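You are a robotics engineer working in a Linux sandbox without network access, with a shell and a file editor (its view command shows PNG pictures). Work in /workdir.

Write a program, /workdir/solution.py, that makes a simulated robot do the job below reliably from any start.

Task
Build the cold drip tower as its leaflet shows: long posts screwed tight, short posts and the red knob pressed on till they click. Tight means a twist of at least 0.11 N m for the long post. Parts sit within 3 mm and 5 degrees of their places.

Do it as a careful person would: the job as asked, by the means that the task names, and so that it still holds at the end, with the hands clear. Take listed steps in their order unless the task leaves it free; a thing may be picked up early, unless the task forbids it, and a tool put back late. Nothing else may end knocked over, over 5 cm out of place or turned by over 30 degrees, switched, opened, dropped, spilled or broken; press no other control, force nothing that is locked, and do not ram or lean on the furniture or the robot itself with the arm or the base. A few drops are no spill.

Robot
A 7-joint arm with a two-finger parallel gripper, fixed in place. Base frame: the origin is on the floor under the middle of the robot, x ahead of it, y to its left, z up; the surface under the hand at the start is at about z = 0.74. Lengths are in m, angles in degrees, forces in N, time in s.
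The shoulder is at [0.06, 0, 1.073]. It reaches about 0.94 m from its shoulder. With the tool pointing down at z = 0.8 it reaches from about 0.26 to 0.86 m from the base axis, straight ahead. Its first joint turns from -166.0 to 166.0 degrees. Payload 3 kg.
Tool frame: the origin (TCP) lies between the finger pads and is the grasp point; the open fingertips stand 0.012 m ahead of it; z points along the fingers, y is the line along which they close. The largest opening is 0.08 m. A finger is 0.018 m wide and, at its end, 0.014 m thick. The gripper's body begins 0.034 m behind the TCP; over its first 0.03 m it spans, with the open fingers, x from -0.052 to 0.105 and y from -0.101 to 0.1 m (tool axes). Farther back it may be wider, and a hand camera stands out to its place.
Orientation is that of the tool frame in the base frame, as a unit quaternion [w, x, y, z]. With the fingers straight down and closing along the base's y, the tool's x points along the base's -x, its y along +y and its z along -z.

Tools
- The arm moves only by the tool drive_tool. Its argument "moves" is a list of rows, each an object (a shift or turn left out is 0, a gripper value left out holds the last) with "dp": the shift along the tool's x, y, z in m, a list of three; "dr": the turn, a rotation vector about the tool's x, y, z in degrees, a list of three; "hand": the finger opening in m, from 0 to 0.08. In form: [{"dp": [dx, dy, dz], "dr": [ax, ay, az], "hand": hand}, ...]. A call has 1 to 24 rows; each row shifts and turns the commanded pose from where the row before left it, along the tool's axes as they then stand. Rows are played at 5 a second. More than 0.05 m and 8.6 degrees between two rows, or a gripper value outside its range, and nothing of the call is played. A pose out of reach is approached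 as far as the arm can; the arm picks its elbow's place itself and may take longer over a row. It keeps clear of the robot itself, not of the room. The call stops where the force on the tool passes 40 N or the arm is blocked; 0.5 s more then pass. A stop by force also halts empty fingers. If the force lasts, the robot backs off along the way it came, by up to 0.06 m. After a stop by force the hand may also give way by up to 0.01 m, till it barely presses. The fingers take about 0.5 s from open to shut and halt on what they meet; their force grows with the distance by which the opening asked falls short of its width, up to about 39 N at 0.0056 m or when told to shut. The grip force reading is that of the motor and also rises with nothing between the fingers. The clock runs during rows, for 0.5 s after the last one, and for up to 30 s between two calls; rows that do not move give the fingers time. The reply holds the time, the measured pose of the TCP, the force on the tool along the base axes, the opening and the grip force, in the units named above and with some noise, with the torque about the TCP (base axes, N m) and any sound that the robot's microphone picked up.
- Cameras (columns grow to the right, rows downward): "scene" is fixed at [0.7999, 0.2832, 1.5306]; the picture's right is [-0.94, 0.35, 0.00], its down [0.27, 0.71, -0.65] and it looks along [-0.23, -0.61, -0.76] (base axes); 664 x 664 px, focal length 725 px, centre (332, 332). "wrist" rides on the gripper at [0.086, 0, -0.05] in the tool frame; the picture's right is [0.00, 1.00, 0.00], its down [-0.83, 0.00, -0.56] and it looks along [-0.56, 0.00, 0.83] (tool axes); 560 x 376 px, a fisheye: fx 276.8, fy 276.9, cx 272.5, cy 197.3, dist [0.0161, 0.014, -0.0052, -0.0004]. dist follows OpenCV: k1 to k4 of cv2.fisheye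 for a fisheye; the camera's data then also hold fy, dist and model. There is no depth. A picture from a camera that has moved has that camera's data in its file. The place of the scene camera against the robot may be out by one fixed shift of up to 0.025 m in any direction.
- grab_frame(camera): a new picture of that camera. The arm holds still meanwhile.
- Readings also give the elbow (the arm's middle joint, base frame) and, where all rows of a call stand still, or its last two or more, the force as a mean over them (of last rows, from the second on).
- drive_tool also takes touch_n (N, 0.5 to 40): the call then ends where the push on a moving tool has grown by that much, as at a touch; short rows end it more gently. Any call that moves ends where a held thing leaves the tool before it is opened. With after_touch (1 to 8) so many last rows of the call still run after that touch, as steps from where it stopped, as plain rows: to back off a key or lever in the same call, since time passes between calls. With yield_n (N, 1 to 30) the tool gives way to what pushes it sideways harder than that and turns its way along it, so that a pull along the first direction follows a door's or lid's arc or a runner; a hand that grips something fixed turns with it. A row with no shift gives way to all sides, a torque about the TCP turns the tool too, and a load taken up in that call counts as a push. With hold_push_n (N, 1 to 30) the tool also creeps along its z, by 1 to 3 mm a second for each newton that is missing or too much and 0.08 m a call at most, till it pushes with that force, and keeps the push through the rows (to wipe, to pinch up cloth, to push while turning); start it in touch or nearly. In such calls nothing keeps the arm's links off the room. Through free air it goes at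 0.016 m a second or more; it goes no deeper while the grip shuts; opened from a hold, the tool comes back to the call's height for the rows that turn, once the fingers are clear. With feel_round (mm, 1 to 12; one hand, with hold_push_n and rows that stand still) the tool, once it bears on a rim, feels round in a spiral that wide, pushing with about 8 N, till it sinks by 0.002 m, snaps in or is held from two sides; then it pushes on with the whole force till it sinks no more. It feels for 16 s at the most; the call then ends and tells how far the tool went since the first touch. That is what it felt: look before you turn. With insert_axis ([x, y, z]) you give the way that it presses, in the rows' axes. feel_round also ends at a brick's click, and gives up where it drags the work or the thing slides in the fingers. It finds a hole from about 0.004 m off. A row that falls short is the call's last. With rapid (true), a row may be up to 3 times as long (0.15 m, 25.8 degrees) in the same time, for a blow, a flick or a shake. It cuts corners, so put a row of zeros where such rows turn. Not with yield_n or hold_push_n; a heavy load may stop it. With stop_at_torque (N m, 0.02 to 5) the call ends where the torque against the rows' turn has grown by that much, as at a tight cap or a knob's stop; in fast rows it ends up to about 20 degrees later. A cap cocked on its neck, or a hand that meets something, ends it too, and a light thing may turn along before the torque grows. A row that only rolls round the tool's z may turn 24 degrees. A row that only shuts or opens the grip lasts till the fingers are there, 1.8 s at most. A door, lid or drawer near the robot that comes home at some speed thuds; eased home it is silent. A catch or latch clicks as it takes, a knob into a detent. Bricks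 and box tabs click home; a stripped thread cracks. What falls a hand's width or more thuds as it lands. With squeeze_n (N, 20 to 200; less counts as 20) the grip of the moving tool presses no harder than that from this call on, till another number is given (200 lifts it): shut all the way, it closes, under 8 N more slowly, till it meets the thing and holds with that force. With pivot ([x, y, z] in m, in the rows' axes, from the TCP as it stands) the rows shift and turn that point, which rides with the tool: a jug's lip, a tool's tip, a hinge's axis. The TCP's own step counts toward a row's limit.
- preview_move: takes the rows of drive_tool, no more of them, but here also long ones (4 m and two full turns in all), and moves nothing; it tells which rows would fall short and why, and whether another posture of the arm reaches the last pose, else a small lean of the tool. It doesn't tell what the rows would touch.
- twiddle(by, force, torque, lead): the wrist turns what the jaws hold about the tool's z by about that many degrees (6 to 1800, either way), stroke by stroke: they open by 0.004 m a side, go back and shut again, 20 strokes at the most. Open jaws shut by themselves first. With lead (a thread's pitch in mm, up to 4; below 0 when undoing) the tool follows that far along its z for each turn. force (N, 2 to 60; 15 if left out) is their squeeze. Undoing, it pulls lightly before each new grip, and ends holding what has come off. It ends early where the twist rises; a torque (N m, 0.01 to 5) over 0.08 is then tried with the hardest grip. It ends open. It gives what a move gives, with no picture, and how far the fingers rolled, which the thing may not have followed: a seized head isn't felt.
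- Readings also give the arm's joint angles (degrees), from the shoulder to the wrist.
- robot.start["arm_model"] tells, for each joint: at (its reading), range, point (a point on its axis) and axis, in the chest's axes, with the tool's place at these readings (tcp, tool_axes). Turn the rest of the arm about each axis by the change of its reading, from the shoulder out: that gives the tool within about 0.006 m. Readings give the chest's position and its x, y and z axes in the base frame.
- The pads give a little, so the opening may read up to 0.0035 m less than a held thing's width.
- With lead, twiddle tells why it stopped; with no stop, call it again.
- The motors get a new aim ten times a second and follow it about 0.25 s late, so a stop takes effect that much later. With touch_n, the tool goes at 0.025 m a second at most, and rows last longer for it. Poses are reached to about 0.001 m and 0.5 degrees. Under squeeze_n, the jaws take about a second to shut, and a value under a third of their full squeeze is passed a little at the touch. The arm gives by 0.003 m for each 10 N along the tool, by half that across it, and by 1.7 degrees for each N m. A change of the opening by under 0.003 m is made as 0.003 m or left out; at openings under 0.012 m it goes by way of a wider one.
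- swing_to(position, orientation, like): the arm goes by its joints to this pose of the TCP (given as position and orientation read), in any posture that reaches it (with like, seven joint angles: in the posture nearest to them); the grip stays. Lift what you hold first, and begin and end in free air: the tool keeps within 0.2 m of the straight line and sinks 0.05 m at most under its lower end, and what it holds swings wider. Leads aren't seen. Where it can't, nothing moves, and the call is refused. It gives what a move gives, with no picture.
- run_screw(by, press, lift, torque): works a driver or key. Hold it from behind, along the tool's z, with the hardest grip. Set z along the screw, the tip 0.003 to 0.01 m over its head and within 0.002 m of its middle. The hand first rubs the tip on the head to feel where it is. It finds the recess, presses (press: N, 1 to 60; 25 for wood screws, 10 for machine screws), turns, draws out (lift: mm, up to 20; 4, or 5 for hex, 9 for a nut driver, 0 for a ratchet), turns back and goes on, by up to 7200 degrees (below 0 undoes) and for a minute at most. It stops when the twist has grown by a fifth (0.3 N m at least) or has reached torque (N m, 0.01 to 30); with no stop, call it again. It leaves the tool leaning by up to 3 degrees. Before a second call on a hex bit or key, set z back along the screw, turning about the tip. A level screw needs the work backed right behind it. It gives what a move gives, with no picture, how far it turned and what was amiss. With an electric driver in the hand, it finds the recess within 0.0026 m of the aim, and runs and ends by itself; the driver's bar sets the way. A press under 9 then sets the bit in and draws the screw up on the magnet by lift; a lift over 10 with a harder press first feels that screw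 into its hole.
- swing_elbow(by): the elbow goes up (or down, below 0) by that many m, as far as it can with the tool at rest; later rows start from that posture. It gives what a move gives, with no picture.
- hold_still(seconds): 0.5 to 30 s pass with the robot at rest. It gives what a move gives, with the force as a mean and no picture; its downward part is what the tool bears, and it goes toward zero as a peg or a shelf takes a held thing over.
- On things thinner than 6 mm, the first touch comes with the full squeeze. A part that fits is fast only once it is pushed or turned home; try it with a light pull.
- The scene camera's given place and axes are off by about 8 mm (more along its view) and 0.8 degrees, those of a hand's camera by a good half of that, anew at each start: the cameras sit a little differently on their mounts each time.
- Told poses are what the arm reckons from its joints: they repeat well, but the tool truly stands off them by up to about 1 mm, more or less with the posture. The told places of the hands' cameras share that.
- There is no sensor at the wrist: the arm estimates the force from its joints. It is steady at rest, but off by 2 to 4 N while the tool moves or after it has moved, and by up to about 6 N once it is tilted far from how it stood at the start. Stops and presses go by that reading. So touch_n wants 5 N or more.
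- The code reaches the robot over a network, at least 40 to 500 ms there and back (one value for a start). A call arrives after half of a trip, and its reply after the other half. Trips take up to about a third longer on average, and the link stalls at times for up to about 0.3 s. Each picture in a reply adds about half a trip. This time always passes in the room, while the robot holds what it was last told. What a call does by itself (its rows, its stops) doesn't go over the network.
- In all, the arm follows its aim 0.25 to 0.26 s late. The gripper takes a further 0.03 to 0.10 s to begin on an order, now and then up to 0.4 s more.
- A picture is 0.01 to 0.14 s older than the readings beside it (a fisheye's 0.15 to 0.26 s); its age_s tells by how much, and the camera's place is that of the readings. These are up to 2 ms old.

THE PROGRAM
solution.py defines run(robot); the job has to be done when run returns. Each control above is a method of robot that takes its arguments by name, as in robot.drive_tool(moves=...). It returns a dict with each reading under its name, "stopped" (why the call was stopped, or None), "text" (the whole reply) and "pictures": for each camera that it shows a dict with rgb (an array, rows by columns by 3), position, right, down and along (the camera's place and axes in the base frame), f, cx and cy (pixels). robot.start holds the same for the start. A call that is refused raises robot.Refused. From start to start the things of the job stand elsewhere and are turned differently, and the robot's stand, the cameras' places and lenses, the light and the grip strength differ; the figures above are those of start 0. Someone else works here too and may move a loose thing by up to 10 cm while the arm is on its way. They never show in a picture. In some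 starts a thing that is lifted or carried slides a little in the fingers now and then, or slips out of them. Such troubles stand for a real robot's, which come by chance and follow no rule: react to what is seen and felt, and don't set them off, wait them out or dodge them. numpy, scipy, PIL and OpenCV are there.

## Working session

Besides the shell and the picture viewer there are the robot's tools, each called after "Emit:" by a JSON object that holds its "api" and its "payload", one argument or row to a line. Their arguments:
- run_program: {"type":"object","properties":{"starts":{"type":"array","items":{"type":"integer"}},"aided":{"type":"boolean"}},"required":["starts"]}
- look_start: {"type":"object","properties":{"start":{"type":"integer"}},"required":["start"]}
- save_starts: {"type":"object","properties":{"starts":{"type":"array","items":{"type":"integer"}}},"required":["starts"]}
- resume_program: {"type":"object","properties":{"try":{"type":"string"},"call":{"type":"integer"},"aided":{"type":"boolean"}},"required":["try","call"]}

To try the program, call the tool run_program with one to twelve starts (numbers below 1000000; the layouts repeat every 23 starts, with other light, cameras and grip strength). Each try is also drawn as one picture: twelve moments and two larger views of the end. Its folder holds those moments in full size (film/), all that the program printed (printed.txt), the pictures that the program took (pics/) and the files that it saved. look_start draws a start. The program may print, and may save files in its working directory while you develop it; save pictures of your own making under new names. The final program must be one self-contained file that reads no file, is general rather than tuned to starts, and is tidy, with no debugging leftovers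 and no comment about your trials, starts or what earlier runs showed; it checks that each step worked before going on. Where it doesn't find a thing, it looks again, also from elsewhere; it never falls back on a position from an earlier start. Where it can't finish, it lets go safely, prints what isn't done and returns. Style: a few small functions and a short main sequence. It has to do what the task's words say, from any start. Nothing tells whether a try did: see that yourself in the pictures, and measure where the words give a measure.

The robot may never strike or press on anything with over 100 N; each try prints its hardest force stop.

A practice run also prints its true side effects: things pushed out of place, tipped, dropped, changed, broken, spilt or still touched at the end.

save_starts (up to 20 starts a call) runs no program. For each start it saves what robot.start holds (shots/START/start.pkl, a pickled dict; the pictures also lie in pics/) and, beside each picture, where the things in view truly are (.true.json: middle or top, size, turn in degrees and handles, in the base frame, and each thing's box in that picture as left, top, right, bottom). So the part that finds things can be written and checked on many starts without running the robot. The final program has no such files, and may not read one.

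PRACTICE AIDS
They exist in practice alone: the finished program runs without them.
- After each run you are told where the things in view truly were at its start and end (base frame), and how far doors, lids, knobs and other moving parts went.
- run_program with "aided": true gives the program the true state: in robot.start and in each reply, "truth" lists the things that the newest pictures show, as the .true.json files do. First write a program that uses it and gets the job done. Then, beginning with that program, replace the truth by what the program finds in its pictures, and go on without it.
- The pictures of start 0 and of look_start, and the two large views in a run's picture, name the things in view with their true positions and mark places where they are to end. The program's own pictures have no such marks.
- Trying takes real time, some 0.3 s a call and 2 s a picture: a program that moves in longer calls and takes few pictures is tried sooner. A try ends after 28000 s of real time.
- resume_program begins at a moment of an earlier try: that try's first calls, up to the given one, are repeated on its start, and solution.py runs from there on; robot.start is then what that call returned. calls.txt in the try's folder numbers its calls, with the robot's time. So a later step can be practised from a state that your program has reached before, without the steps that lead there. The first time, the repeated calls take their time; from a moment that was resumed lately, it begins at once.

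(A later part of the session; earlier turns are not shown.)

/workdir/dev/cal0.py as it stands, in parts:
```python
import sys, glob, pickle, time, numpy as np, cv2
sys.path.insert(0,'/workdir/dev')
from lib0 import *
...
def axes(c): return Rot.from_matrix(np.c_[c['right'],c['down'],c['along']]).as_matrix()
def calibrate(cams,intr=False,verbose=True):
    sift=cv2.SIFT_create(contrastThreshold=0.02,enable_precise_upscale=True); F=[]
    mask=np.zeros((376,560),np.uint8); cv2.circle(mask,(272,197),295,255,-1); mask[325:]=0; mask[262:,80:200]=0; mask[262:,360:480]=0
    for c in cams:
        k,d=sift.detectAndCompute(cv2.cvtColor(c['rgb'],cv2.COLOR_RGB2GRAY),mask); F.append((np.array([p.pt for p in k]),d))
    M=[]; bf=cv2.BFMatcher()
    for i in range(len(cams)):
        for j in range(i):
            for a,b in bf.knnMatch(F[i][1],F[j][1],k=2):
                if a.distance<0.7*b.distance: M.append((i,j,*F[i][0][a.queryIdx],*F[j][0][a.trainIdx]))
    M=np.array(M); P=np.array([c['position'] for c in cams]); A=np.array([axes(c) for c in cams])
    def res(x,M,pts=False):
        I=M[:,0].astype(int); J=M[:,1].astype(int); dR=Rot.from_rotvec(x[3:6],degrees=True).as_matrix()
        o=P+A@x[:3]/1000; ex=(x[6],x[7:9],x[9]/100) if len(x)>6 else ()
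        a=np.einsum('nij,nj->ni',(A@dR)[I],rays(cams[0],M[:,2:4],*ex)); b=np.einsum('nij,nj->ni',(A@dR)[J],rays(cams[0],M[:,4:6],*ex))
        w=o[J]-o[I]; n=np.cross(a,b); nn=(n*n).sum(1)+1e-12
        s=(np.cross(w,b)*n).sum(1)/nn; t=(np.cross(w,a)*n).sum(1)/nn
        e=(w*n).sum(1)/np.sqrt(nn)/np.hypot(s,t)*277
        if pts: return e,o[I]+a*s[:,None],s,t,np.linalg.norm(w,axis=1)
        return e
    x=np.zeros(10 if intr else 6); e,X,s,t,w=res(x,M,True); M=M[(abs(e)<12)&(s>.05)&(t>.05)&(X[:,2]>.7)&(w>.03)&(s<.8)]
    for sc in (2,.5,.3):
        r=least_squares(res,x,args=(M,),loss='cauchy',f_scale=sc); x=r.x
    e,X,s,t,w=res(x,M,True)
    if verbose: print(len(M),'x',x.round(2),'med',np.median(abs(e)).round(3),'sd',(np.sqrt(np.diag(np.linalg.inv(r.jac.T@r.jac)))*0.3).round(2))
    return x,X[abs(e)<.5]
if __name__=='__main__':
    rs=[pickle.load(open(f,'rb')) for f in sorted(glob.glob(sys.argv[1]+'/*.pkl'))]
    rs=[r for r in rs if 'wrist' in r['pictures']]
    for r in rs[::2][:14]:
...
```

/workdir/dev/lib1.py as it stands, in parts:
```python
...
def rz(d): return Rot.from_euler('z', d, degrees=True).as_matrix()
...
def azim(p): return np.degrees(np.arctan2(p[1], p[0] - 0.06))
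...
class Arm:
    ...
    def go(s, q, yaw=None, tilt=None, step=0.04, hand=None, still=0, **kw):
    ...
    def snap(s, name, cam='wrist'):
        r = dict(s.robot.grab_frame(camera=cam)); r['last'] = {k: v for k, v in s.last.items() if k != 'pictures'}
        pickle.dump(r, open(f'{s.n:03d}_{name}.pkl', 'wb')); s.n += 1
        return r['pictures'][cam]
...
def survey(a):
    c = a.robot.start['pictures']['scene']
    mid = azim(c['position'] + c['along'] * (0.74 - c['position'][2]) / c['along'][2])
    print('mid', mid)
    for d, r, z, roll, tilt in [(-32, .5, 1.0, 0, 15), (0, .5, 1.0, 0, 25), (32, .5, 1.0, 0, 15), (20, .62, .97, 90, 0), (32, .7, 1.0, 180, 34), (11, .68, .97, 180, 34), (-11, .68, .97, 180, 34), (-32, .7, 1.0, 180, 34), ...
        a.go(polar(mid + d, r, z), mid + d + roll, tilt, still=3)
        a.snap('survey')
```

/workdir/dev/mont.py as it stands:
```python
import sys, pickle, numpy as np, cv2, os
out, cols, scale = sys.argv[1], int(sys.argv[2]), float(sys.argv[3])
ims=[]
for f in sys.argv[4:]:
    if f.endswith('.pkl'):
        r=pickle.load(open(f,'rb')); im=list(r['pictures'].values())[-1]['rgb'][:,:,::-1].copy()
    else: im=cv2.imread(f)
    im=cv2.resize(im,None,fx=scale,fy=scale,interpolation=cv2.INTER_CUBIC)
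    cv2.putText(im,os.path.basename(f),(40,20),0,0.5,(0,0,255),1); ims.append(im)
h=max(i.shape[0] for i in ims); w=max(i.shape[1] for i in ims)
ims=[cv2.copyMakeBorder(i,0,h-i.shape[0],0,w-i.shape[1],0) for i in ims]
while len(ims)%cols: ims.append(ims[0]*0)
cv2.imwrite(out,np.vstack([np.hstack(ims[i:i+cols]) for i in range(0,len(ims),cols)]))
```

View /tmp/a.jpg

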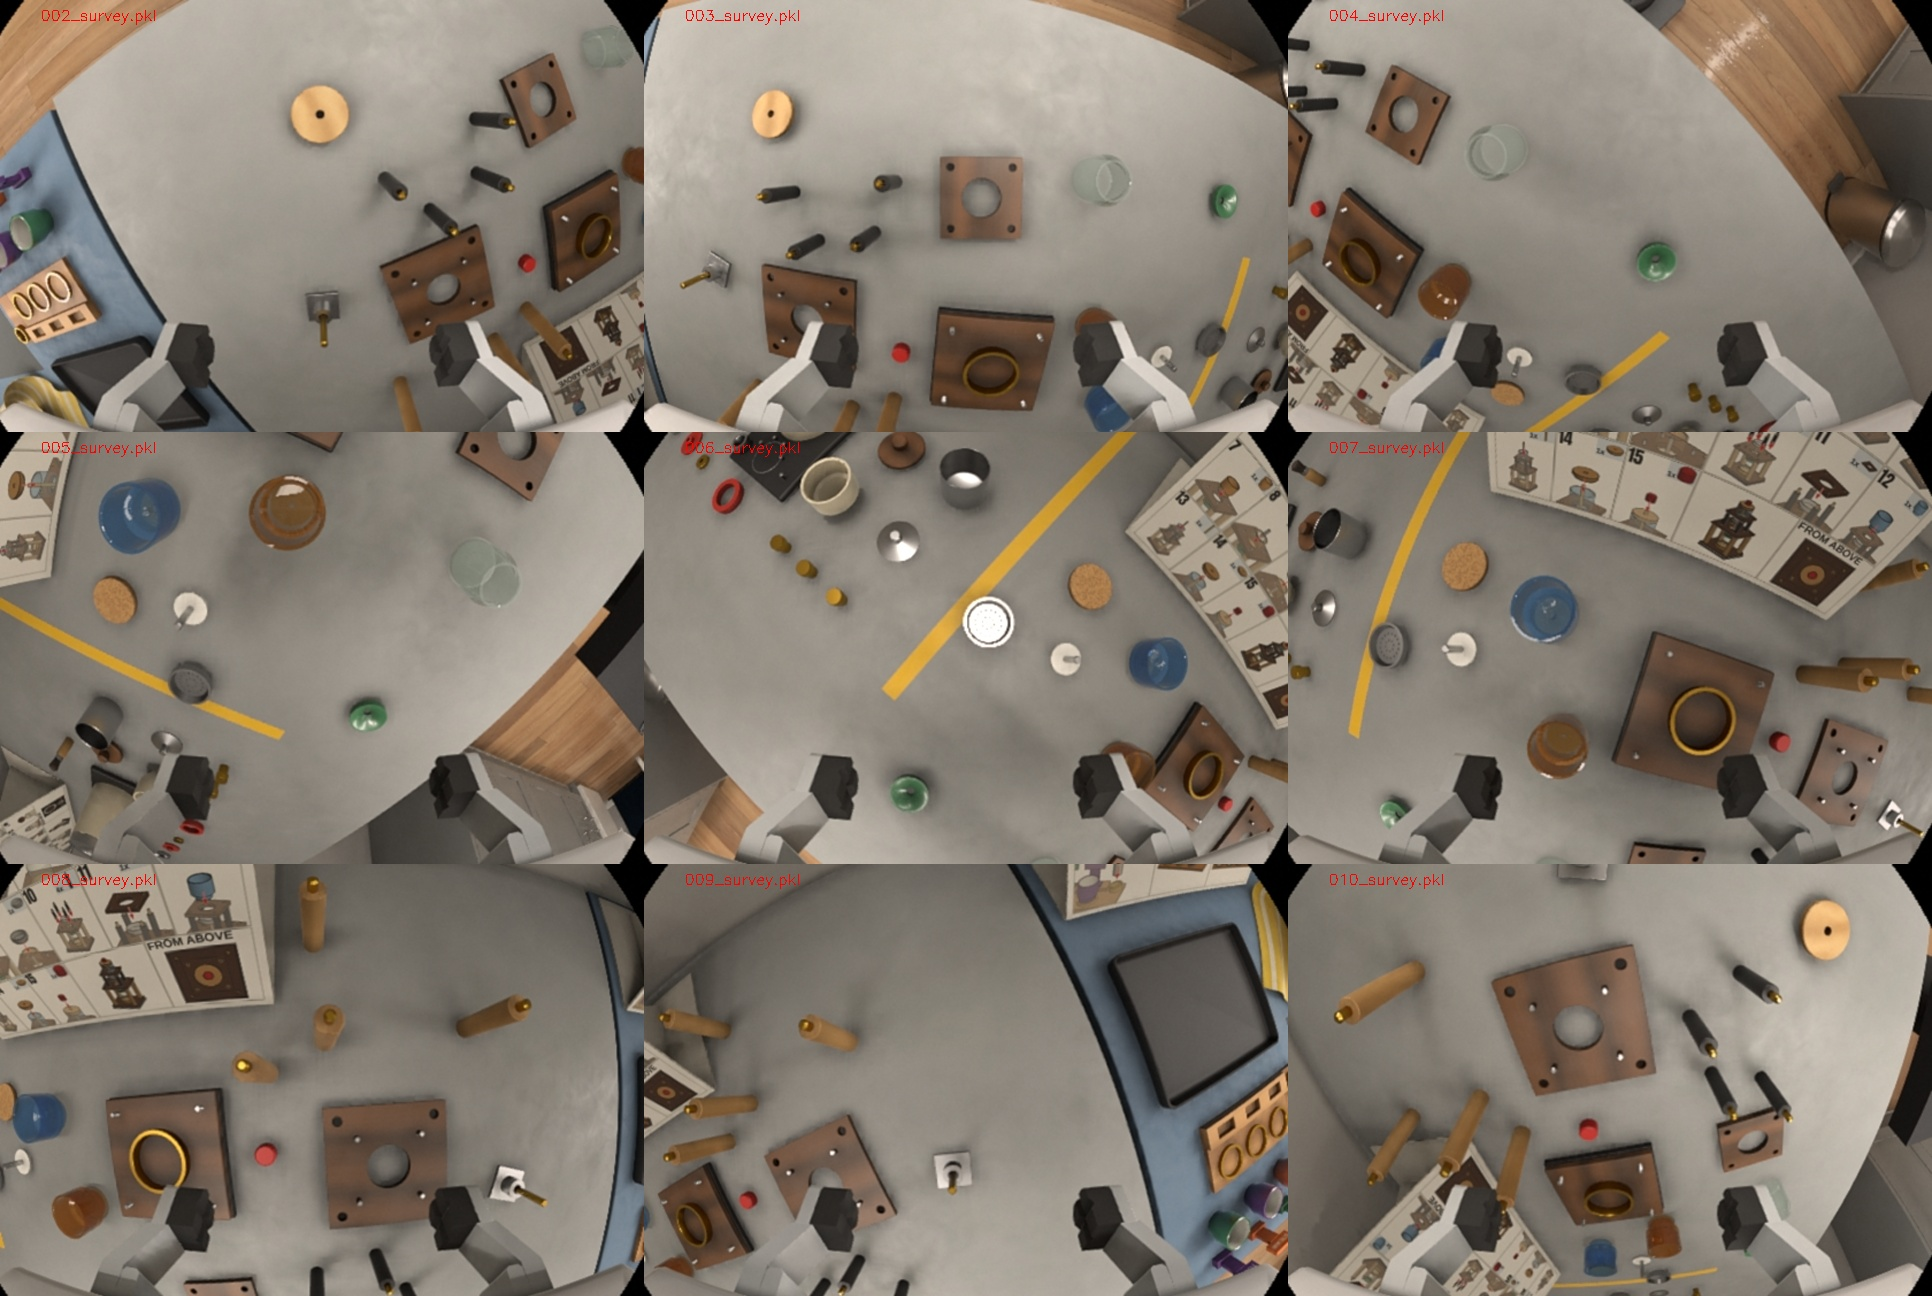

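Emit:
{"api": "run_program", "payload": {
  "starts": [8,17,11],
  "aided": true
}}

```text
start 8: the program crashed; ended at 86 s after 60 calls; force stops 0; side effects: none; picture: runs/005_start8/film.png
truly, at the start (base frame, m): drip tower base middle [0.714, 0.143, 0.758], turned 93.0 degrees; cork coaster middle [0.78, 0.431, 0.744], turned -169.0 degrees; glass carafe middle [0.474, 0.22, 0.77], turned -116.0 degrees; carafe collar middle [0.458, 0.431, 0.748], turned 146.0 degrees; large shelf middle [0.701, -0.093, 0.75], turned -88.0 degrees; amber grounds glass middle [0.648, 0.264, 0.768], turned 4.0 degrees; filter disc middle [0.694, 0.4, 0.761], turned 48.0 degrees; spreader dish middle [0.665, 0.493, 0.747], turned -62.0 degrees; small shelf middle [0.516, 0.097, 0.745], turned 9.0 degrees; blue water glass middle [0.76, 0.318, 0.768], turned 36.0 degrees; valve rod middle [0.664, -0.243, 0.781], turned -107.0 degrees; water glass lid middle [0.451, -0.161, 0.747], turned 47.0 degrees; long post middle [0.833, -0.031, 0.799], turned 61.0 degrees; long post middle [0.801, 0.029, 0.799], turned 71.0 degrees; long post middle [0.942, -0.023, 0.799], turned 80.0 degrees; long post middle [0.845, -0.188, 0.799], turned 97.0 degrees
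truly, at the end (base frame, m): drip tower base middle [0.714, 0.143, 0.758], turned 93.0 degrees; cork coaster middle [0.78, 0.431, 0.744], turned -169.0 degrees; glass carafe middle [0.474, 0.22, 0.77], turned -116.0 degrees; carafe collar middle [0.458, 0.431, 0.748], turned 146.0 degrees; amber grounds glass middle [0.648, 0.264, 0.768], turned 4.0 degrees; filter disc middle [0.694, 0.4, 0.761], turned 48.0 degrees; spreader dish middle [0.665, 0.493, 0.747], turned -62.0 degrees; small shelf middle [0.516, 0.097, 0.745], turned 9.0 degrees; blue water glass middle [0.76, 0.318, 0.768], turned 36.0 degrees; valve rod middle [0.664, -0.243, 0.781], turned -107.0 degrees; water glass lid middle [0.451, -0.161, 0.747], turned 47.0 degrees; long post middle [0.801, 0.029, 0.799], turned 71.0 degrees; short post middle [0.573, -0.015, 0.779], turned 78.0 degrees; short post middle [0.513, 0.001, 0.779], turned 75.0 degrees; valve knob middle [0.718, 0.033, 0.748], turned -101.0 degrees; dosing cup middle [0.77, 0.62, 0.767], turned 90.0 degrees
-28.8]
go [0.474 0.22  0.825] 28 0 err [-0.1  0.1 -0.7] [-0.03  0.11 -0.03] 62.9 [-1.4, 0.7, 0.8] 0.0799 [97.5, 37.1, -63.3, 138.4, 58.7, 39.2, -40.1]
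go [0.474 0.22  0.79 ] 28 -27 err [ 0.5 -0.1  0.1] [ 0.04 -0.05 -0.12] 66.0 [0.0, 0.1, 0.7] 0.0799 [92.3, 38.7, -50.9, 139.2, 125.3, 21.0, -96.2]
go [0.474 0.22  0.93 ] 28 -27 err [-1.1  0.9 -0.4] [ 0.25 -0.12  0.2 ] 68.5 [-0.2, -1.1, 1.3] 0.0799 [138.9, 6.1, -100.0, 154.4, 55.0, 0.3, -42.4]
go [0.458 0.431 0.93 ] 47 0 err [ 0.2 -0.2  0.3] [ 0.01  0.26 -0.26] 70.8 [-0.5, -0.8, 0.5] 0.0799 [103.8, 32.1, -60.6, 116.5, 35.6, 52.6, -23.8]
go [0.4784 0.453  0.81  ] 47 25 err [0.1 0.4 0.1] [-0.09 -0.07  0.06] 73.0 [-2.3, -0.9, 0.8] 0.0799 [80.8, 57.8, -45.0, 84.3, 35.7, 80.5, -19.7]
go [0.458 0.431 0.8  ] 47 0 err [-0.4 -0.4  0.8] [-0.06 -0.15  0.1 ] 75.5 [-2.4, 0.2, 0.7] 0.0799 [93.3, 44.8, -46.3, 115.3, 49.7, 42.0, -31.7]
go [0.458 0.431 0.777] 47 -27 err [-0.3  0.7 -0.3] [-0.32 -0.03 -0.08] 78.2 [0.6, -0.4, 2.4] 0.0799 [80.6, 41.0, -24.9, 117.5, 105.4, 8.7, -85.9]
go [0.458 0.431 0.93 ] 47 -27 err [ 0.1 -0.8 -0.5] [0.24 0.32 0.21] 80.2 [-0.4, -0.6, 0.8] 0.0799 [99.1, 20.0, -46.3, 132.4, 54.6, 11.4, -40.9]
go [0.694 0.4   0.93 ] 22 0 err [-1.   1.8  1.6] [ 0.16 -0.2  -0.12] 82.5 [-0.9, 1.1, 1.6] 0.0799 [62.8, 56.3, -49.1, 69.9, 41.6, 71.1, -8.1]
go [0.7218 0.4114 0.818 ] 22 25 err [-15.3  -4.9  60.2] [ -0.03 -13.54  -0.02] 83.9 [-2.1, -0.7, 0.3] 0.0799 [41.4, 77.4, -40.8, 25.2, 40.5, 94.7, 2.8]
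go [0.694 0.4   0.808] 22 0 err [12.9  5.7 69.9] [-5.000e-02  1.157e+01 -1.000e-02] 85.2 [-1.1, -0.8, 1.5] 0.0799 [41.4, 77.3, -40.7, 25.5, 40.4, 94.7, 2.7]
Traceback (most recent call last):
  File "solution.py", line 64, in run
    a.go([c[0], c[1], max(0.777, top[name] - 0.01)], yaw, -27, step=0.01, still=3, touch_n=6); a.snap(tag)
    ~~~~^^^^^^^^^^^^^^^^^^^^^^^^^^^^^^^^^^^^^^^^^^^^^^^^^^^^^^^^^^^^^^^^^^^^^^^^^^^^^^^^^^^^^
  File "solution.py", line 26, in go
    s.last = s.robot.drive_tool(moves=rows, **kw)
             ~~~~~~~~~~~~~~~~~~^^^^^^^^^^^^^^^^^^
Refused: row 1 steps farther than a row can; nothing moved

start 17: the program crashed; ended at 100 s after 69 calls; force stops 1, the hardest at 51 N; side effects: dt long3 is still touched; picture: runs/005_start17/film.png
truly, at the start (base frame, m): drip tower base middle [0.678, 0.163, 0.758], turned -90.0 degrees; cork coaster middle [0.507, 0.245, 0.744], turned -77.0 degrees; glass carafe middle [0.453, 0.412, 0.77], turned 121.0 degrees; carafe collar middle [0.696, 0.547, 0.748], turned -129.0 degrees; large shelf middle [0.67, -0.023, 0.75], turned -4.0 degrees; amber grounds glass middle [0.529, 0.144, 0.768], turned 148.0 degrees; filter disc middle [0.818, 0.426, 0.761], turned 105.0 degrees; spreader dish middle [0.566, 0.519, 0.747], turned 143.0 degrees; small shelf middle [0.809, 0.316, 0.745], turned -87.0 degrees; blue water glass middle [0.702, 0.315, 0.768], turned -86.0 degrees; valve rod middle [0.684, -0.17, 0.781], turned -101.0 degrees; water glass lid middle [0.468, -0.057, 0.747], turned -119.0 degrees; long post middle [0.801, 0.029, 0.799], turned 86.0 degrees; long post middle [0.886, -0.016, 0.799], turned 61.0 degrees; long post middle [0.859, -0.101, 0.799], turned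 103.0 degrees; long post middle [0.738, -0.183, 0.799], turned 99.0 degrees
truly, at the end (base frame, m): drip tower base middle [0.678, 0.163, 0.758], turned -90.0 degrees; cork coaster middle [0.507, 0.245, 0.744], turned -77.0 degrees; glass carafe middle [0.453, 0.412, 0.77], turned 121.0 degrees; carafe collar middle [0.696, 0.547, 0.748], turned -129.0 degrees; large shelf middle [0.67, -0.023, 0.75], turned -4.0 degrees; amber grounds glass middle [0.529, 0.144, 0.768], turned 148.0 degrees; filter disc middle [0.818, 0.426, 0.761], turned 105.0 degrees; spreader dish middle [0.499, 0.52, 0.747], turned 141.0 degrees; small shelf middle [0.809, 0.316, 0.745], turned -87.0 degrees; blue water glass middle [0.702, 0.315, 0.768], turned -86.0 degrees; valve rod middle [0.684, -0.17, 0.781], turned -101.0 degrees; water glass lid middle [0.468, -0.057, 0.747], turned -119.0 degrees; long post middle [0.801, 0.029, 0.799], turned 86.0 degrees; long post middle [0.886, -0.016, 0.799], turned 61.0 degrees; long post middle [0.859, -0.101, 0.799], turned 103.0 degrees; long post middle [0.737, -0.182, 0.8], turned 98.0 degrees
.22 -0.23  0.13] 76.7 [2.1, 1.4, 1.1] 0.08 [-22.0, 31.4, 20.1, 113.7, -17.6, 37.5, 11.8]
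go [ 0.67  -0.023  0.86 ] -2 -20 err [-0.2  0.1  0.4] [-0.02 -0.17  0.06] 79.1 [2.6, 0.3, 0.0] 0.08 [-18.8, 25.5, 13.7, 126.9, -25.6, 9.1, 19.4]
go [ 0.67  -0.023  0.93 ] -2 -20 err [ 0.6  0.  -0.8] [-0.02  0.19  0.05] 80.8 [2.3, -0.2, -0.5] 0.08 [-25.3, 16.9, 21.9, 127.7, -17.4, 17.4, 12.6]
go [ 0.738 -0.183  0.93 ] 75 0 err [0.7 0.2 0.4] [ 0.    0.   -0.15] 84.3 [1.7, 1.9, -0.1] 0.08 [-42.4, 40.9, 34.8, 87.6, -25.7, 59.6, -76.1]
go [ 0.7458 -0.154   0.894 ] 75 25 err [-0.4 -0.5  0.4] [ 0.08 -0.21 -0.02] 86.5 [-0.5, 1.1, -0.2] 0.08 [-25.8, 43.8, 24.6, 84.2, -45.7, 67.1, -58.6]
go [ 0.738 -0.183  0.884] 75 0 err [ 0.   0.4 -0.7] [-0.21  0.27  0.1 ] 89.1 [1.4, 1.1, -0.8] 0.08 [-41.8, 45.0, 33.8, 88.3, -28.8, 55.9, -74.1]
go [ 0.738 -0.183  0.904] 75 -20 err [0.1 0.5 0.2] [-0.22 -0.02 -0.13] 91.6 [1.2, 0.6, 0.3] 0.08 [-53.5, 48.4, 44.2, 88.1, -14.0, 55.8, -87.0]
go [ 0.738 -0.183  0.93 ] 75 -20 err [-0.4 -0.1  0.5] [ 0.4  -0.18  0.18] 93.2 [0.9, 1.1, -0.7] 0.08 [-55.5, 46.8, 46.7, 88.3, -14.1, 57.5, -85.9]
go [ 0.684 -0.17   0.93 ] 55 0 err [ 0.  -0.7  0.2] [-0.05  0.1  -0.16] 95.4 [2.0, 0.8, -0.6] 0.08 [-47.5, 31.3, 36.3, 103.3, -22.8, 52.9, -56.0]
go [ 0.7013 -0.1455  0.852 ] 55 25 err [ 5.9  1.7 15.7] [ 3.38 -0.09  1.38] 97.6 [-0.2, 2.9, 28.7] 0.08 [-25.7, 42.0, 23.4, 90.3, -42.7, 67.4, -37.7]
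STOP stopped in row 3: the force on the tool passed its limit at 51 N (the readings are from after the stop); the commanded pose is now the measured one
go [ 0.684 -0.17   0.842] 55 0 err [20.6 14.2 26.4] [ 2.46 18.77  0.74] 99.3 [-0.2, -2.5, 1.2] 0.08 [-29.9, 40.3, 24.8, 93.3, -38.9, 62.1, -41.0]
Traceback (most recent call last):
  File "solution.py", line 66, in run
    a.go([c[0], c[1], z + 0.02], yaw, -20, still=3); a.snap(tag)
    ~~~~^^^^^^^^^^^^^^^^^^^^^^^^^^^^^^^^^^^^^^^^^^^
  File "solution.py", line 26, in go
    s.last = s.robot.drive_tool(moves=rows, **kw)
             ~~~~~~~~~~~~~~~~~~^^^^^^^^^^^^^^^^^^
Refused: row 1 steps farther than a row can; nothing moved

start 11: the program crashed; ended at 40 s after 24 calls; force stops 0; side effects: none; picture: runs/005_start11/film.png
truly, at the start (base frame, m): drip tower base middle [0.625, 0.217, 0.758], turned -173.0 degrees; cork coaster middle [0.756, 0.481, 0.744], turned -105.0 degrees; glass carafe middle [0.428, 0.098, 0.77], turned 61.0 degrees; carafe collar middle [0.489, 0.257, 0.748], turned 155.0 degrees; large shelf middle [0.654, -0.045, 0.75], turned -74.0 degrees; amber grounds glass middle [0.408, 0.403, 0.768], turned -8.0 degrees; filter disc middle [0.573, 0.086, 0.761], turned 95.0 degrees; spreader dish middle [0.537, 0.497, 0.747], turned -28.0 degrees; small shelf middle [0.654, 0.371, 0.745], turned -152.0 degrees; blue water glass middle [0.516, 0.601, 0.768], turned -121.0 degrees; valve rod middle [0.66, -0.179, 0.781], turned -118.0 degrees; water glass lid middle [0.915, -0.104, 0.747], turned -89.0 degrees; long post middle [0.672, 0.067, 0.799], turned 101.0 degrees; long post middle [0.843, -0.034, 0.799], turned 114.0 degrees; long post middle [0.796, -0.031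, 0.799], turned 81.0 degrees; long post middle [0.722, -0.196, 0.799], turned 76.0 degrees
truly, at the end (base frame, m): drip tower base middle [0.625, 0.217, 0.758], turned -173.0 degrees; cork coaster middle [0.756, 0.481, 0.744], turned -105.0 degrees; large shelf middle [0.654, -0.045, 0.75], turned -74.0 degrees; amber grounds glass middle [0.408, 0.403, 0.768], turned -8.0 degrees; filter disc middle [0.573, 0.086, 0.761], turned 95.0 degrees; spreader dish middle [0.537, 0.497, 0.747], turned -28.0 degrees; small shelf middle [0.654, 0.371, 0.745], turned -152.0 degrees; blue water glass middle [0.516, 0.601, 0.768], turned -121.0 degrees; valve rod middle [0.66, -0.179, 0.781], turned -118.0 degrees; water glass lid middle [0.915, -0.104, 0.747], turned -89.0 degrees; long post middle [0.672, 0.067, 0.799], turned 101.0 degrees; long post middle [0.843, -0.034, 0.799], turned 114.0 degrees; long post middle [0.796, -0.031, 0.799], turned 81.0 degrees; long post middle [0.722, -0.196, 0.799], turned 76.0 degrees; short post middle [0.527, 0.091, 0.779], turned 91.0 degrees; short post middle [0.544, -0.01, 0.779], turned 97.0 degrees
 -40.5, 121.2, 3.7, 69.1, -3.0]
go [0.5305 0.1693 1.    ] 20 25 err [ 0.4 -0.1  0.6] [-0.28 -0.06  0.15] 7.0 [-0.3, 0.2, 1.4] 0.08 [44.8, 12.3, -26.6, 112.2, 4.8, 81.8, -3.8]
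go [0.3692 0.3929 1.    ] 52 15 err [-1.5 -0.9  0.7] [ 0.02 -0.04  0.01] 10.1 [-0.3, -2.0, 0.3] 0.08 [60.2, 4.5, -8.5, 121.4, 0.7, 69.0, -0.5]
go [0.5364 0.3968 0.97  ] 130 0 err [-0.1  1.2 -0.4] [-0.31  0.15 -0.05] 14.0 [-2.1, 0.3, 1.0] 0.08 [47.6, 18.8, -8.3, 108.9, 3.2, 52.8, -92.0]
go [0.4929 0.5501 1.    ] 232 34 err [-0.6 -0.5  0.5] [ 0.37  0.26 -0.2 ] 18.7 [-1.6, 0.7, 1.1] 0.08 [37.8, 20.5, 13.3, 116.1, -14.8, 10.0, -169.5]
go [0.6441 0.3481 0.97  ] 211 34 err [-0.9 -0.5  0.3] [ 0.04 -0.07  0.12] 21.8 [-0.5, 2.5, 1.2] 0.08 [23.0, 20.3, 6.6, 121.0, -11.7, 5.0, -170.9]
go [0.732 0.104 0.97 ] 189 34 err [-0.1  0.4  0.4] [-0.23 -0.08  0.21] 24.9 [-2.3, 1.1, -0.6] 0.08 [6.9, 20.3, 1.5, 121.0, -4.1, 4.9, -176.5]
go [ 0.7442 -0.148   1.    ] 168 34 err [ 0.8 -0.4 -0.1] [ 0.19 -0.    0.21] 28.1 [-1.5, 1.9, 0.0] 0.08 [-11.7, 20.1, -0.4, 116.0, 1.4, 9.9, -181.0]
go [ 0.68   -0.0022  0.97  ] 90 0 err [-1.1 -0.1 -1.3] [-0.32  0.16 -0.04] 32.1 [0.8, -1.0, 1.6] 0.08 [18.9, 19.6, -20.6, 109.3, 8.3, 52.8, -95.6]
go [0.516 0.601 0.93 ] 53 0 err [-2.1 -0.9 -2. ] [ 0.51 -0.26 -0.17] 36.4 [-1.8, -1.3, 1.0] 0.08 [59.2, 46.1, -9.1, 71.1, 6.8, 63.1, -3.2]
go [0.5341 0.6249 0.831 ] 53 25 err [-11.8 -15.8  54.6] [ -0.   -14.01  -0.33] 37.9 [-0.6, -1.5, 1.7] 0.08 [54.2, 75.4, -6.3, 22.0, 6.0, 93.7, -1.2]
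go [0.516 0.601 0.821] 53 0 err [ 5.5  6.7 63.8] [-0.48 11.29  0.09] 39.2 [-0.9, 0.2, 0.3] 0.08 [54.0, 76.1, -6.2, 20.9, 6.2, 94.5, -0.9]
Traceback (most recent call last):
  File "solution.py", line 64, in run
    a.go([c[0], c[1], max(0.777, top[name] - 0.01)], yaw, -27, step=0.01, still=3, touch_n=6); a.snap(tag)
    ~~~~^^^^^^^^^^^^^^^^^^^^^^^^^^^^^^^^^^^^^^^^^^^^^^^^^^^^^^^^^^^^^^^^^^^^^^^^^^^^^^^^^^^^^
  File "solution.py", line 26, in go
    s.last = s.robot.drive_tool(moves=rows, **kw)
             ~~~~~~~~~~~~~~~~~~^^^^^^^^^^^^^^^^^^
Refused: row 1 steps farther than a row can; nothing moved
```

```bash
cd /workdir; cat > dev/crop.py <<'E'
import sys, glob, pickle, numpy as np, cv2
sys.path.insert(0,'/workdir/dev')
from cal0 import *
def proj(c,P):
    q=(P-c['o'])@c['A']; r=np.hypot(q[...,0],q[...,1]); t=np.arctan2(r,q[...,2]); k=c['dist']
    s=t*(1+k[0]*t**2+k[1]*t**4+k[2]*t**6+k[3]*t**8)/np.maximum(r,1e-9)
    return np.stack([c['cx']+c['f']*s*q[...,0],c['cy']+c['fy']*s*q[...,1]],-1)
def load(d):
    import os
    fs=[f for f in sorted(glob.glob(d+'/0*.pkl')) if 'scene' not in f]
    rs=[pickle.load(open(f,'rb')) for f in fs]; cams=[r['pictures']['wrist'] for r in rs]
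    if not os.path.exists(d+'/cal.npy'): np.save(d+'/cal.npy',calibrate(cams)[0])
    x=np.load(d+'/cal.npy')
    for c,r,f in zip(cams,rs,fs):
        A=axes(c); c['o']=c['position']+A@x[:3]/1000; c['A']=A@Rot.from_rotvec(x[3:],degrees=True).as_matrix(); c['truth']=r['truth']; c['name']=f.split('/')[-1][4:-4].replace('_',' '); c['last']=r['last']
    return cams
def virt(c,centre,half,n):
    a=centre-c['o']; a/=np.linalg.norm(a); r=np.cross(a,[0,0,1]); r/=np.linalg.norm(r); d=np.cross(a,r)
    g=np.linspace(-half,half,n); uv=proj(c,centre+g[None,:,None]*r+g[:,None,None]*d).astype('f4')
    return cv2.remap(c['rgb'][:,:,::-1].copy(),uv[...,0],uv[...,1],cv2.INTER_CUBIC)
if __name__=='__main__':
    tiles=[]
    for d in sys.argv[1:]:
        for c in load(d):
            ts=[t for t in c['truth'] if t['name']==c['name']]
            if ts: tiles.append(virt(c,np.array(ts[-1]['centre']),max(ts[-1]['size'])*.72,330))
    while len(tiles)%6: tiles.append(tiles[0]*0)
    cv2.imwrite('/tmp/a.jpg',np.vstack([np.hstack(tiles[i:i+6]) for i in range(0,len(tiles),6)]))
E
python3 dev/crop.py runs/005_start8 runs/005_start17
```

```text
984 x [-2.02 -2.2  -4.43 -0.4  -0.22  0.01] med 0.25 sd [0.14 0.15 0.21 0.02 0.01 0.01]
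902 x [-0.85  4.81 -0.1   0.11  0.13 -0.25] med 0.296 sd [0.1  0.19 0.17 0.03 0.01 0.01]
```

View /tmp/a.jpg

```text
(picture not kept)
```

```bash
cd /workdir; 
cat dev/lib1.py > solution.py; cat >> solution.py <<'E'
def run(robot):
    a = Arm(robot)
    T = {t['name']: np.array(t['centre']) for t in robot.start['truth']}
    survey(a)
    key = round(T['drip tower base'][1], 3)
    todo = {0.084: [('filter disc', 0, 1, None), ('blue water glass', -30, 1, None)],
            0.114: [('valve knob', 0, 1, [0.44, 0.39]), ('amber grounds glass', 0, 1, None), ('short post', 20, 1, [0.44, -0.13]), ('drip tower base', -20, 0, None)],
            0.177: []}[key]
    for name, roll, low, near in todo:
        c = T[name] if near is None else near
        a.go([c[0], c[1], 0.93], azim(c) + roll, 0)
        a.go([c[0], c[1], 0.87], azim(c) + roll, 30)
        t = min([t for t in robot.grab_frame(camera='wrist')['truth'] if t['name'] == name], key=lambda t: np.hypot(*(np.array(t['centre'][:2]) - c[:2])))
        print(t); c = np.array(t['centre']); top = t['foot_top_z'][1]
        yaw = azim(c) + roll; tag = name.replace(' ', '_')
        back = rz(yaw) @ [1, 0, 0]
        z = max(top + 0.025, 0.80 if low else 0.84)
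        a.go(np.array([c[0], c[1], z + 0.01]) + back * 0.04, yaw, 25, still=3); a.snap(tag)
        a.go([c[0], c[1], z], yaw, 0, still=3); a.snap(tag)
        if low:
            a.go([c[0], c[1], max(0.777, top - 0.01)], yaw, -27, step=0.01, still=3, touch_n=6); a.snap(tag)
        else:
            a.go(np.array([c[0], c[1], 0.8]) - back * 0.09, yaw, 0, still=3); a.snap(tag)
        a.go([a.q[0], a.q[1], 0.93])
    if not todo:
        for yaw, tilt, hand in ((0, 0, 0.08), (90, 0, 0.08), (-90, 0, 0.02), (-90, -60, 0.02)):
            a.go([0.47, -0.2, 1.2], yaw - 15, tilt, still=3, hand=hand); a.snap('scene', 'scene'); a.snap('hand')
E
```

```text
(no output)
```

Emit:
{"api": "run_program", "payload": {
  "starts": [9,6,1],
  "aided": true
}}

```text
start 9: the program ran to its end; ended at 54 s after 38 calls; force stops 0; side effects: none; picture: runs/006_start9/film.png
truly, at the start (base frame, m): drip tower base middle [0.73, 0.084, 0.758], turned -89.0 degrees; cork coaster middle [0.447, -0.044, 0.744], turned 78.0 degrees; glass carafe middle [0.462, 0.423, 0.77], turned -77.0 degrees; carafe collar middle [0.389, 0.128, 0.748], turned 63.0 degrees; large shelf middle [0.666, -0.113, 0.75], turned -78.0 degrees; amber grounds glass middle [0.57, 0.321, 0.768], turned 65.0 degrees; filter disc middle [0.407, 0.289, 0.761], turned -72.0 degrees; spreader dish middle [0.669, 0.448, 0.747], turned 67.0 degrees; small shelf middle [0.706, 0.346, 0.745], turned -1.0 degrees; blue water glass middle [0.576, 0.112, 0.768], turned 53.0 degrees; valve rod middle [0.686, -0.25, 0.781], turned -62.0 degrees; water glass lid middle [0.829, -0.31, 0.747], turned 178.0 degrees; long post middle [0.803, -0.027, 0.799], turned 96.0 degrees; long post middle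 [0.774, -0.079, 0.799], turned 76.0 degrees; long post middle [0.82, -0.138, 0.799], turned 93.0 degrees; long post middle [0.822, -0.234, 0.799], turned 119.0 degrees
truly, at the end (base frame, m): drip tower base middle [0.73, 0.084, 0.758], turned -89.0 degrees; cork coaster middle [0.447, -0.044, 0.744], turned 78.0 degrees; glass carafe middle [0.462, 0.423, 0.77], turned -77.0 degrees; carafe collar middle [0.389, 0.128, 0.748], turned 63.0 degrees; large shelf middle [0.666, -0.113, 0.75], turned -78.0 degrees; amber grounds glass middle [0.57, 0.321, 0.768], turned 65.0 degrees; filter disc middle [0.407, 0.289, 0.761], turned -72.0 degrees; spreader dish middle [0.669, 0.448, 0.747], turned 67.0 degrees; small shelf middle [0.706, 0.346, 0.745], turned -1.0 degrees; blue water glass middle [0.576, 0.112, 0.768], turned 53.0 degrees; valve rod middle [0.686, -0.25, 0.781], turned -62.0 degrees; water glass lid middle [0.829, -0.31, 0.747], turned 178.0 degrees; long post middle [0.803, -0.027, 0.799], turned 96.0 degrees; long post middle [0.774, -0.079, 0.799], turned 76.0 degrees; long post middle [0.82, -0.138, 0.799], turned 93.0 degrees; long post middle [0.822, -0.234, 0.799], turned 119.0 degrees
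8, 27.2, 117.9, -41.7, 9.2, -148.6]
go [ 0.7337 -0.0922  0.97  ] 172 34 err [-1.3 -0.6  0. ] [-0.01  0.04 -0.  ] 20.9 [0.2, -1.4, 0.2] 0.08 [-33.3, 22.5, 22.7, 118.9, -37.1, 7.7, -151.5]
go [ 0.6734 -0.3372  1.    ] 151 34 err [-0.4  0.5 -0.3] [0.43 0.1  0.17] 23.6 [0.5, -1.1, 0.1] 0.08 [-53.4, 22.1, 23.6, 115.0, -27.4, 11.6, -160.0]
go [ 0.6536 -0.1792  0.97  ] 73 0 err [ 1.3 -0.7 -1.1] [-0.02  0.41  0.45] 27.3 [0.3, -1.0, -1.6] 0.08 [-30.8, 19.3, 15.2, 109.0, -6.7, 52.6, -85.2]
go [0.407 0.289 0.93 ] 40 0 err [-1.4  1.   0.8] [-0.07 -0.15  0.02] 31.0 [0.2, 0.5, -0.4] 0.08 [-2.1, -4.4, 42.5, 145.9, 5.0, 37.4, -3.4]
go [0.407 0.289 0.87 ] 40 30 err [ 0.4 -0.6  0. ] [0.3  0.09 0.15] 32.5 [1.1, -1.8, -1.6] 0.08 [0.8, 24.0, 40.0, 123.3, -15.0, 69.7, 11.8]
{'name': 'filter disc', 'centre': [0.407, 0.289, 0.761], 'size': [0.036, 0.036, 0.043], 'yaw': -72.0, 'tilt': 0, 'foot_top_z': [0.74, 0.783]}
go [0.4377 0.3146 0.818 ] 40 25 err [-0.1  0.7 -0.3] [-0.15 -0.03 -0.23] 34.3 [1.8, 0.3, -2.4] 0.08 [4.9, 33.3, 35.8, 118.3, -21.0, 61.8, 14.8]
go [0.407 0.289 0.808] 40 0 err [ 0.1 -0.1  0. ] [-0.25  0.03  0.27] 36.4 [-0.5, -0.4, -1.3] 0.08 [0.9, 20.0, 33.6, 144.6, -30.6, 21.3, 22.2]
go [0.407 0.289 0.777] 40 -27 err [ 0.3 -0.4  0.1] [ 0.18  0.16 -0.29] 40.1 [-0.5, 0.7, -0.9] 0.08 [-39.2, 53.3, 60.8, 143.8, -127.0, 34.8, 85.1]
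go [0.407 0.289 0.93 ] 40 -27 err [-0.5 -0.3 -0.2] [-0.29 -0.05  0.04] 41.6 [0.0, 0.9, -1.6] 0.08 [-66.1, 34.3, 93.9, 152.8, -89.1, 25.1, 62.9]
go [0.576 0.112 0.93 ] -18 0 err [-0.2 -0.5  1. ] [ 0.11 -0.02  0.19] 44.0 [-0.2, -0.7, -1.6] 0.08 [-64.2, 39.0, 79.7, 127.6, -48.7, 55.8, 63.2]
go [0.576 0.112 0.87 ] -18 30 err [-0.1  0.1 -0.5] [-0.09 -0.07 -0.16] 45.4 [-0.8, -0.7, -2.0] 0.08 [-49.9, 56.3, 67.5, 107.8, -34.2, 78.4, 51.9]
{'name': 'blue water glass', 'centre': [0.576, 0.112, 0.768], 'size': [0.059, 0.058, 0.056], 'yaw': 53.0, 'tilt': 0, 'foot_top_z': [0.74, 0.796]}
go [0.6141 0.0998 0.831 ] -18 25 err [ 0.3 -0.   0.6] [-0.16  0.04 -0.12] 47.1 [-0.8, -1.2, -1.6] 0.08 [-45.1, 59.1, 61.9, 102.4, -39.0, 74.2, 50.2]
go [0.576 0.112 0.821] -18 0 err [0.1 0.1 0.3] [ 0.21 -0.15 -0.15] 49.2 [1.1, -1.5, -1.0] 0.08 [-50.6, 45.3, 60.9, 126.7, -60.2, 45.9, 69.2]
go [0.576 0.112 0.786] -18 -27 err [-0.3  0.4  0. ] [0.01 0.09 0.47] 52.0 [0.0, -0.3, -1.1] 0.08 [-39.2, 39.6, 47.7, 131.4, -106.6, 34.9, 113.2]
go [0.576 0.112 0.93 ] -18 -27 err [-0.4  0.4 -0.4] [ 0.17  0.04 -0.29] 53.5 [-0.1, -1.1, -1.9] 0.08 [-56.9, 13.7, 67.2, 139.5, -69.9, 25.3, 87.0]

start 6: the program crashed; ended at 34 s after 21 calls; force stops 0; side effects: none; picture: runs/006_start6/film.png
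truly, at the start (base frame, m): drip tower base middle [0.678, 0.114, 0.758], turned -79.0 degrees; cork coaster middle [0.458, 0.133, 0.744], turned 85.0 degrees; glass carafe middle [0.689, 0.383, 0.77], turned -70.0 degrees; carafe collar middle [0.526, 0.318, 0.748], turned -42.0 degrees; large shelf middle [0.695, -0.109, 0.75], turned -175.0 degrees; amber grounds glass middle [0.417, 0.278, 0.768], turned 133.0 degrees; filter disc middle [0.613, 0.321, 0.761], turned -93.0 degrees; spreader dish middle [0.815, 0.423, 0.747], turned -161.0 degrees; small shelf middle [0.808, 0.281, 0.745], turned -86.0 degrees; blue water glass middle [0.707, 0.265, 0.768], turned 10.0 degrees; valve rod middle [0.621, -0.233, 0.781], turned -108.0 degrees; water glass lid middle [0.484, 0.022, 0.747], turned -130.0 degrees; long post middle [0.831, -0.028, 0.799], turned 95.0 degrees; long post middle [0.884, -0.085, 0.799], turned 110.0 degrees; long post middle [0.867, -0.129, 0.799], turned 125.0 degrees; long post middle [0.707, -0.258, 0.799], turned 93.0 degrees
truly, at the end (base frame, m): drip tower base middle [0.678, 0.114, 0.758], turned -79.0 degrees; cork coaster middle [0.458, 0.133, 0.744], turned 85.0 degrees; glass carafe middle [0.689, 0.383, 0.77], turned -70.0 degrees; carafe collar middle [0.526, 0.318, 0.748], turned -42.0 degrees; large shelf middle [0.695, -0.109, 0.75], turned -175.0 degrees; amber grounds glass middle [0.417, 0.278, 0.768], turned 133.0 degrees; filter disc middle [0.613, 0.321, 0.761], turned -93.0 degrees; spreader dish middle [0.815, 0.423, 0.747], turned -161.0 degrees; small shelf middle [0.808, 0.281, 0.745], turned -86.0 degrees; blue water glass middle [0.707, 0.265, 0.768], turned 10.0 degrees; valve rod middle [0.621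, -0.233, 0.781], turned -108.0 degrees; water glass lid middle [0.484, 0.022, 0.747], turned -130.0 degrees; long post middle [0.831, -0.028, 0.799], turned 95.0 degrees; long post middle [0.884, -0.085, 0.799], turned 110.0 degrees; long post middle [0.867, -0.129, 0.799], turned 125.0 degrees; long post middle [0.707, -0.258, 0.799], turned 93.0 degrees
mid 7.186370295906008
go [ 0.5138 -0.2098  1.    ] -25 15 err [-0.3 -0.2  0.5] [ 0.05  0.05 -0.24] 2.8 [0.2, -0.9, -0.7] 0.0799 [-6.6, 5.1, -18.6, 121.0, 1.6, 69.2, -1.4]
go [0.5561 0.0625 1.    ] 7 25 err [ 1.  -0.  -0.5] [-0.09  0.11  0.59] 5.6 [0.7, 0.7, -0.3] 0.0799 [9.3, 11.4, -2.3, 112.0, 0.5, 81.7, 0.3]
go [0.4475 0.3159 1.    ] 39 15 err [-1.4 -0.6  0.7] [-0.13 -0.43 -0.44] 8.3 [0.6, 0.2, -0.9] 0.0799 [25.3, 4.5, 14.1, 121.6, -1.0, 68.6, 0.4]
go [0.6115 0.2833 0.97  ] 117 0 err [ 0.3 -0.1  0. ] [-0.27  0.43  0.02] 12.0 [-0.7, -0.4, -0.3] 0.0799 [12.8, 19.2, 15.6, 109.0, -6.8, 53.0, -85.5]
go [0.6026 0.4423 1.    ] 219 34 err [ 0.  -0.2  0.8] [0.13 0.15 0.23] 16.3 [1.4, -1.3, 0.2] 0.0799 [9.8, 23.1, 28.3, 114.3, -33.6, 12.8, -155.3]
go [0.706  0.2122 0.97  ] 198 34 err [0.5 0.1 0.2] [ 0.21 -0.18 -0.28] 19.1 [1.9, -0.3, 0.0] 0.0799 [-5.6, 22.3, 21.2, 118.9, -33.0, 7.6, -155.2]
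go [ 0.7385 -0.0452  0.97  ] 176 34 err [-1.6 -1.1  0. ] [-0.38  0.23  0.39] 21.9 [1.0, -1.3, -0.4] 0.0799 [-20.9, 21.2, 14.5, 120.1, -27.7, 5.9, -157.8]
go [ 0.6954 -0.2938  1.    ] 155 34 err [ 1.3  0.8 -0.4] [ 0.03 -0.18 -0.3 ] 24.6 [0.9, -0.7, -1.5] 0.0799 [-40.1, 21.0, 14.6, 115.2, -17.4, 11.1, -167.4]
go [ 0.6646 -0.1375  0.97  ] 77 0 err [-0.2  0.2  0.3] [ 0.    0.   -0.15] 28.4 [0.3, -0.9, -1.0] 0.0799 [-16.6, 18.3, 4.1, 109.5, -1.7, 52.2, -89.0]
go [0.44 0.39 0.93] 46 0 err [2.2 1.2 0.1] [-0.11 -0.04  0.57] 32.2 [-0.3, -0.2, 0.0] 0.0799 [20.0, 12.1, 25.8, 127.1, -7.7, 42.2, 5.8]
go [0.44 0.39 0.87] 46 30 err [ 0.5 -0.6  0.8] [ 0.22 -0.26 -0.22] 33.6 [-0.4, 1.0, -1.3] 0.0799 [25.7, 33.8, 22.8, 101.8, -11.7, 77.1, 7.9]
Traceback (most recent call last):
  File "solution.py", line 59, in run
    t = min([t for t in robot.grab_frame(camera='wrist')['truth'] if t['name'] == name], key=lambda t: np.hypot(*(np.array(t['centre'][:2]) - c[:2])))
ValueError: min() iterable argument is empty

start 1: the program ran to its end; ended at 50 s after 31 calls; force stops 0; side effects: none; picture: runs/006_start1/film.png
truly, at the start (base frame, m): drip tower base middle [0.612, 0.177, 0.758], turned 82.0 degrees; cork coaster middle [0.574, 0.514, 0.744], turned -96.0 degrees; glass carafe middle [0.404, 0.071, 0.77], turned 121.0 degrees; carafe collar middle [0.637, 0.35, 0.748], turned 136.0 degrees; large shelf middle [0.667, -0.052, 0.75], turned -87.0 degrees; amber grounds glass middle [0.475, 0.171, 0.768], turned 178.0 degrees; filter disc middle [0.561, 0.362, 0.761], turned -109.0 degrees; spreader dish middle [0.754, 0.436, 0.747], turned -25.0 degrees; small shelf middle [0.734, 0.331, 0.745], turned -90.0 degrees; blue water glass middle [0.772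, 0.535, 0.768], turned 87.0 degrees; valve rod middle [0.654, -0.163, 0.781], turned -90.0 degrees; water glass lid middle [0.855, -0.083, 0.747], turned 110.0 degrees; long post middle [0.774, 0.115, 0.799], turned 107.0 degrees; long post middle [0.785, 0.061, 0.799], turned 110.0 degrees; long post middle [0.769, -0.015, 0.799], turned 91.0 degrees; long post middle [0.87, -0.151, 0.799], turned 93.0 degrees
truly, at the end (base frame, m): drip tower base middle [0.612, 0.177, 0.758], turned 82.0 degrees; cork coaster middle [0.574, 0.514, 0.744], turned -96.0 degrees; glass carafe middle [0.404, 0.071, 0.77], turned 121.0 degrees; carafe collar middle [0.637, 0.35, 0.748], turned 136.0 degrees; large shelf middle [0.667, -0.052, 0.75], turned -87.0 degrees; amber grounds glass middle [0.475, 0.171, 0.768], turned 178.0 degrees; filter disc middle [0.561, 0.362, 0.761], turned -109.0 degrees; spreader dish middle [0.754, 0.436, 0.747], turned -25.0 degrees; small shelf middle [0.734, 0.331, 0.745], turned -90.0 degrees; blue water glass middle [0.772, 0.535, 0.768], turned 87.0 degrees; valve rod middle [0.654, -0.163, 0.781], turned -90.0 degrees; water glass lid middle [0.855, -0.083, 0.747], turned 110.0 degrees; long post middle [0.774, 0.115, 0.799], turned 107.0 degrees; long post middle [0.785, 0.061, 0.799], turned 110.0 degrees; long post middle [0.769, -0.015, 0.799], turned 91.0 degrees; long post middle [0.87, -0.151, 0.799], turned 93.0 degrees
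mid 20.978339510795507
go [ 0.5508 -0.0956  1.    ] -11 15 err [-0.2 -0.2  0.3] [-0.17 -0.2  -0.16] 2.4 [-0.5, -0.3, -1.3] 0.08 [2.4, 4.8, -13.7, 121.2, 1.3, 68.9, -1.2]
go [0.5269 0.179  1.    ] 21 25 err [ 0.8  0.1 -0.6] [0.02 0.14 0.09] 5.4 [1.1, -1.5, 1.4] 0.08 [18.3, 11.4, 2.8, 112.0, -0.5, 81.8, 0.5]
go [0.3611 0.3992 1.    ] 53 15 err [-0.1  0.5  0.2] [ 0.22 -0.    0.08] 8.4 [0.0, 0.4, 0.9] 0.08 [34.2, 5.2, 19.2, 120.9, -1.9, 69.2, 1.6]
go [0.5281 0.4066 0.97  ] 131 0 err [ 0.5 -1.  -0.6] [-0.25 -0.27 -0.1 ] 12.1 [0.7, 0.9, -1.4] 0.08 [21.4, 19.7, 21.0, 109.2, -8.3, 52.9, -84.8]
go [0.4815 0.5589 1.    ] 233 34 err [-0.3  1.4 -0.3] [-0.02  0.16  0.06] 16.7 [-0.5, -2.8, 0.6] 0.08 [19.7, 24.4, 32.5, 113.4, -39.3, 14.2, -151.3]
go [0.6368 0.3601 0.97  ] 212 34 err [-0.3 -1.1 -0.4] [ 0.13 -0.1  -0.15] 19.6 [-0.2, 0.5, -0.3] 0.08 [4.3, 23.0, 24.9, 118.6, -38.6, 8.3, -150.9]
go [0.7297 0.1178 0.97  ] 190 34 err [-0.9 -0.6  0.6] [-0.39 -0.16  0.38] 22.6 [0.9, -2.0, -0.4] 0.08 [-11.5, 21.7, 18.8, 119.3, -32.5, 7.3, -154.5]
go [ 0.7471 -0.1338  1.    ] 169 34 err [0.6 0.7 0.5] [ 0.08  0.11 -0.2 ] 25.6 [-2.4, 1.3, 1.2] 0.08 [-29.9, 21.2, 18.0, 115.2, -21.5, 11.1, -164.3]
go [0.6799 0.0106 0.97  ] 91 0 err [ 0.4 -0.2 -0.1] [ 0.    0.   -0.24] 29.5 [0.0, -1.4, 1.2] 0.08 [-7.4, 18.6, 9.0, 109.4, -3.7, 52.3, -87.8]
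go [ 0.47 -0.2   1.2 ] -15 0 err [-1.4  1.1 -1. ] [-0.45  0.06  0.29] 34.0 [1.1, -0.7, 0.3] 0.08 [-22.4, -19.2, -3.2, 120.2, -0.7, 79.1, -9.9]
go [ 0.47 -0.2   1.2 ] 75 0 err [-0.4 -0.1  0. ] [ 0.22  0.46 -0.14] 38.2 [0.3, -0.1, 0.2] 0.08 [-9.3, -19.9, -14.0, 120.1, -5.3, 79.0, -96.6]
go [ 0.47 -0.2   1.2 ] -105 0 err [-0.1  0.3 -0.2] [ 0.16 -0.02 -0.05] 45.8 [0.7, -1.3, 0.6] 0.0198 [-32.0, -18.9, 5.1, 119.8, 1.6, 79.3, 77.6]
go [ 0.47 -0.2   1.2 ] -105 -60 err [0.1 0.4 0.2] [ 0.23  0.06 -0.22] 49.2 [-1.8, 2.9, 2.8] 0.0198 [-39.1, -20.1, 30.8, 129.3, -50.5, 80.6, 109.1]
```

```bash
cd /workdir; python3 dev/crop.py runs/006_start9 runs/006_start6; python3 dev/mont.py /tmp/b.jpg 2 1.3 runs/006_start1/*scene.pkl; grep -h "^{" runs/006*/printed.txt
```

```text
602 x [ -1.54   2.12 -13.53   0.15   0.21  -0.74] med 0.282 sd [0.19 0.28 0.22 0.04 0.02 0.01]
415 x [ 5.54  0.73  3.91 -0.2   0.2   0.14] med 0.212 sd [0.2  0.31 0.39 0.04 0.02 0.01]
{'name': 'filter disc', 'centre': [0.407, 0.289, 0.761], 'size': [0.036, 0.036, 0.043], 'yaw': -72.0, 'tilt': 0, 'foot_top_z': [0.74, 0.783]}
{'name': 'blue water glass', 'centre': [0.576, 0.112, 0.768], 'size': [0.059, 0.058, 0.056], 'yaw': 53.0, 'tilt': 0, 'foot_top_z': [0.74, 0.796]}
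```

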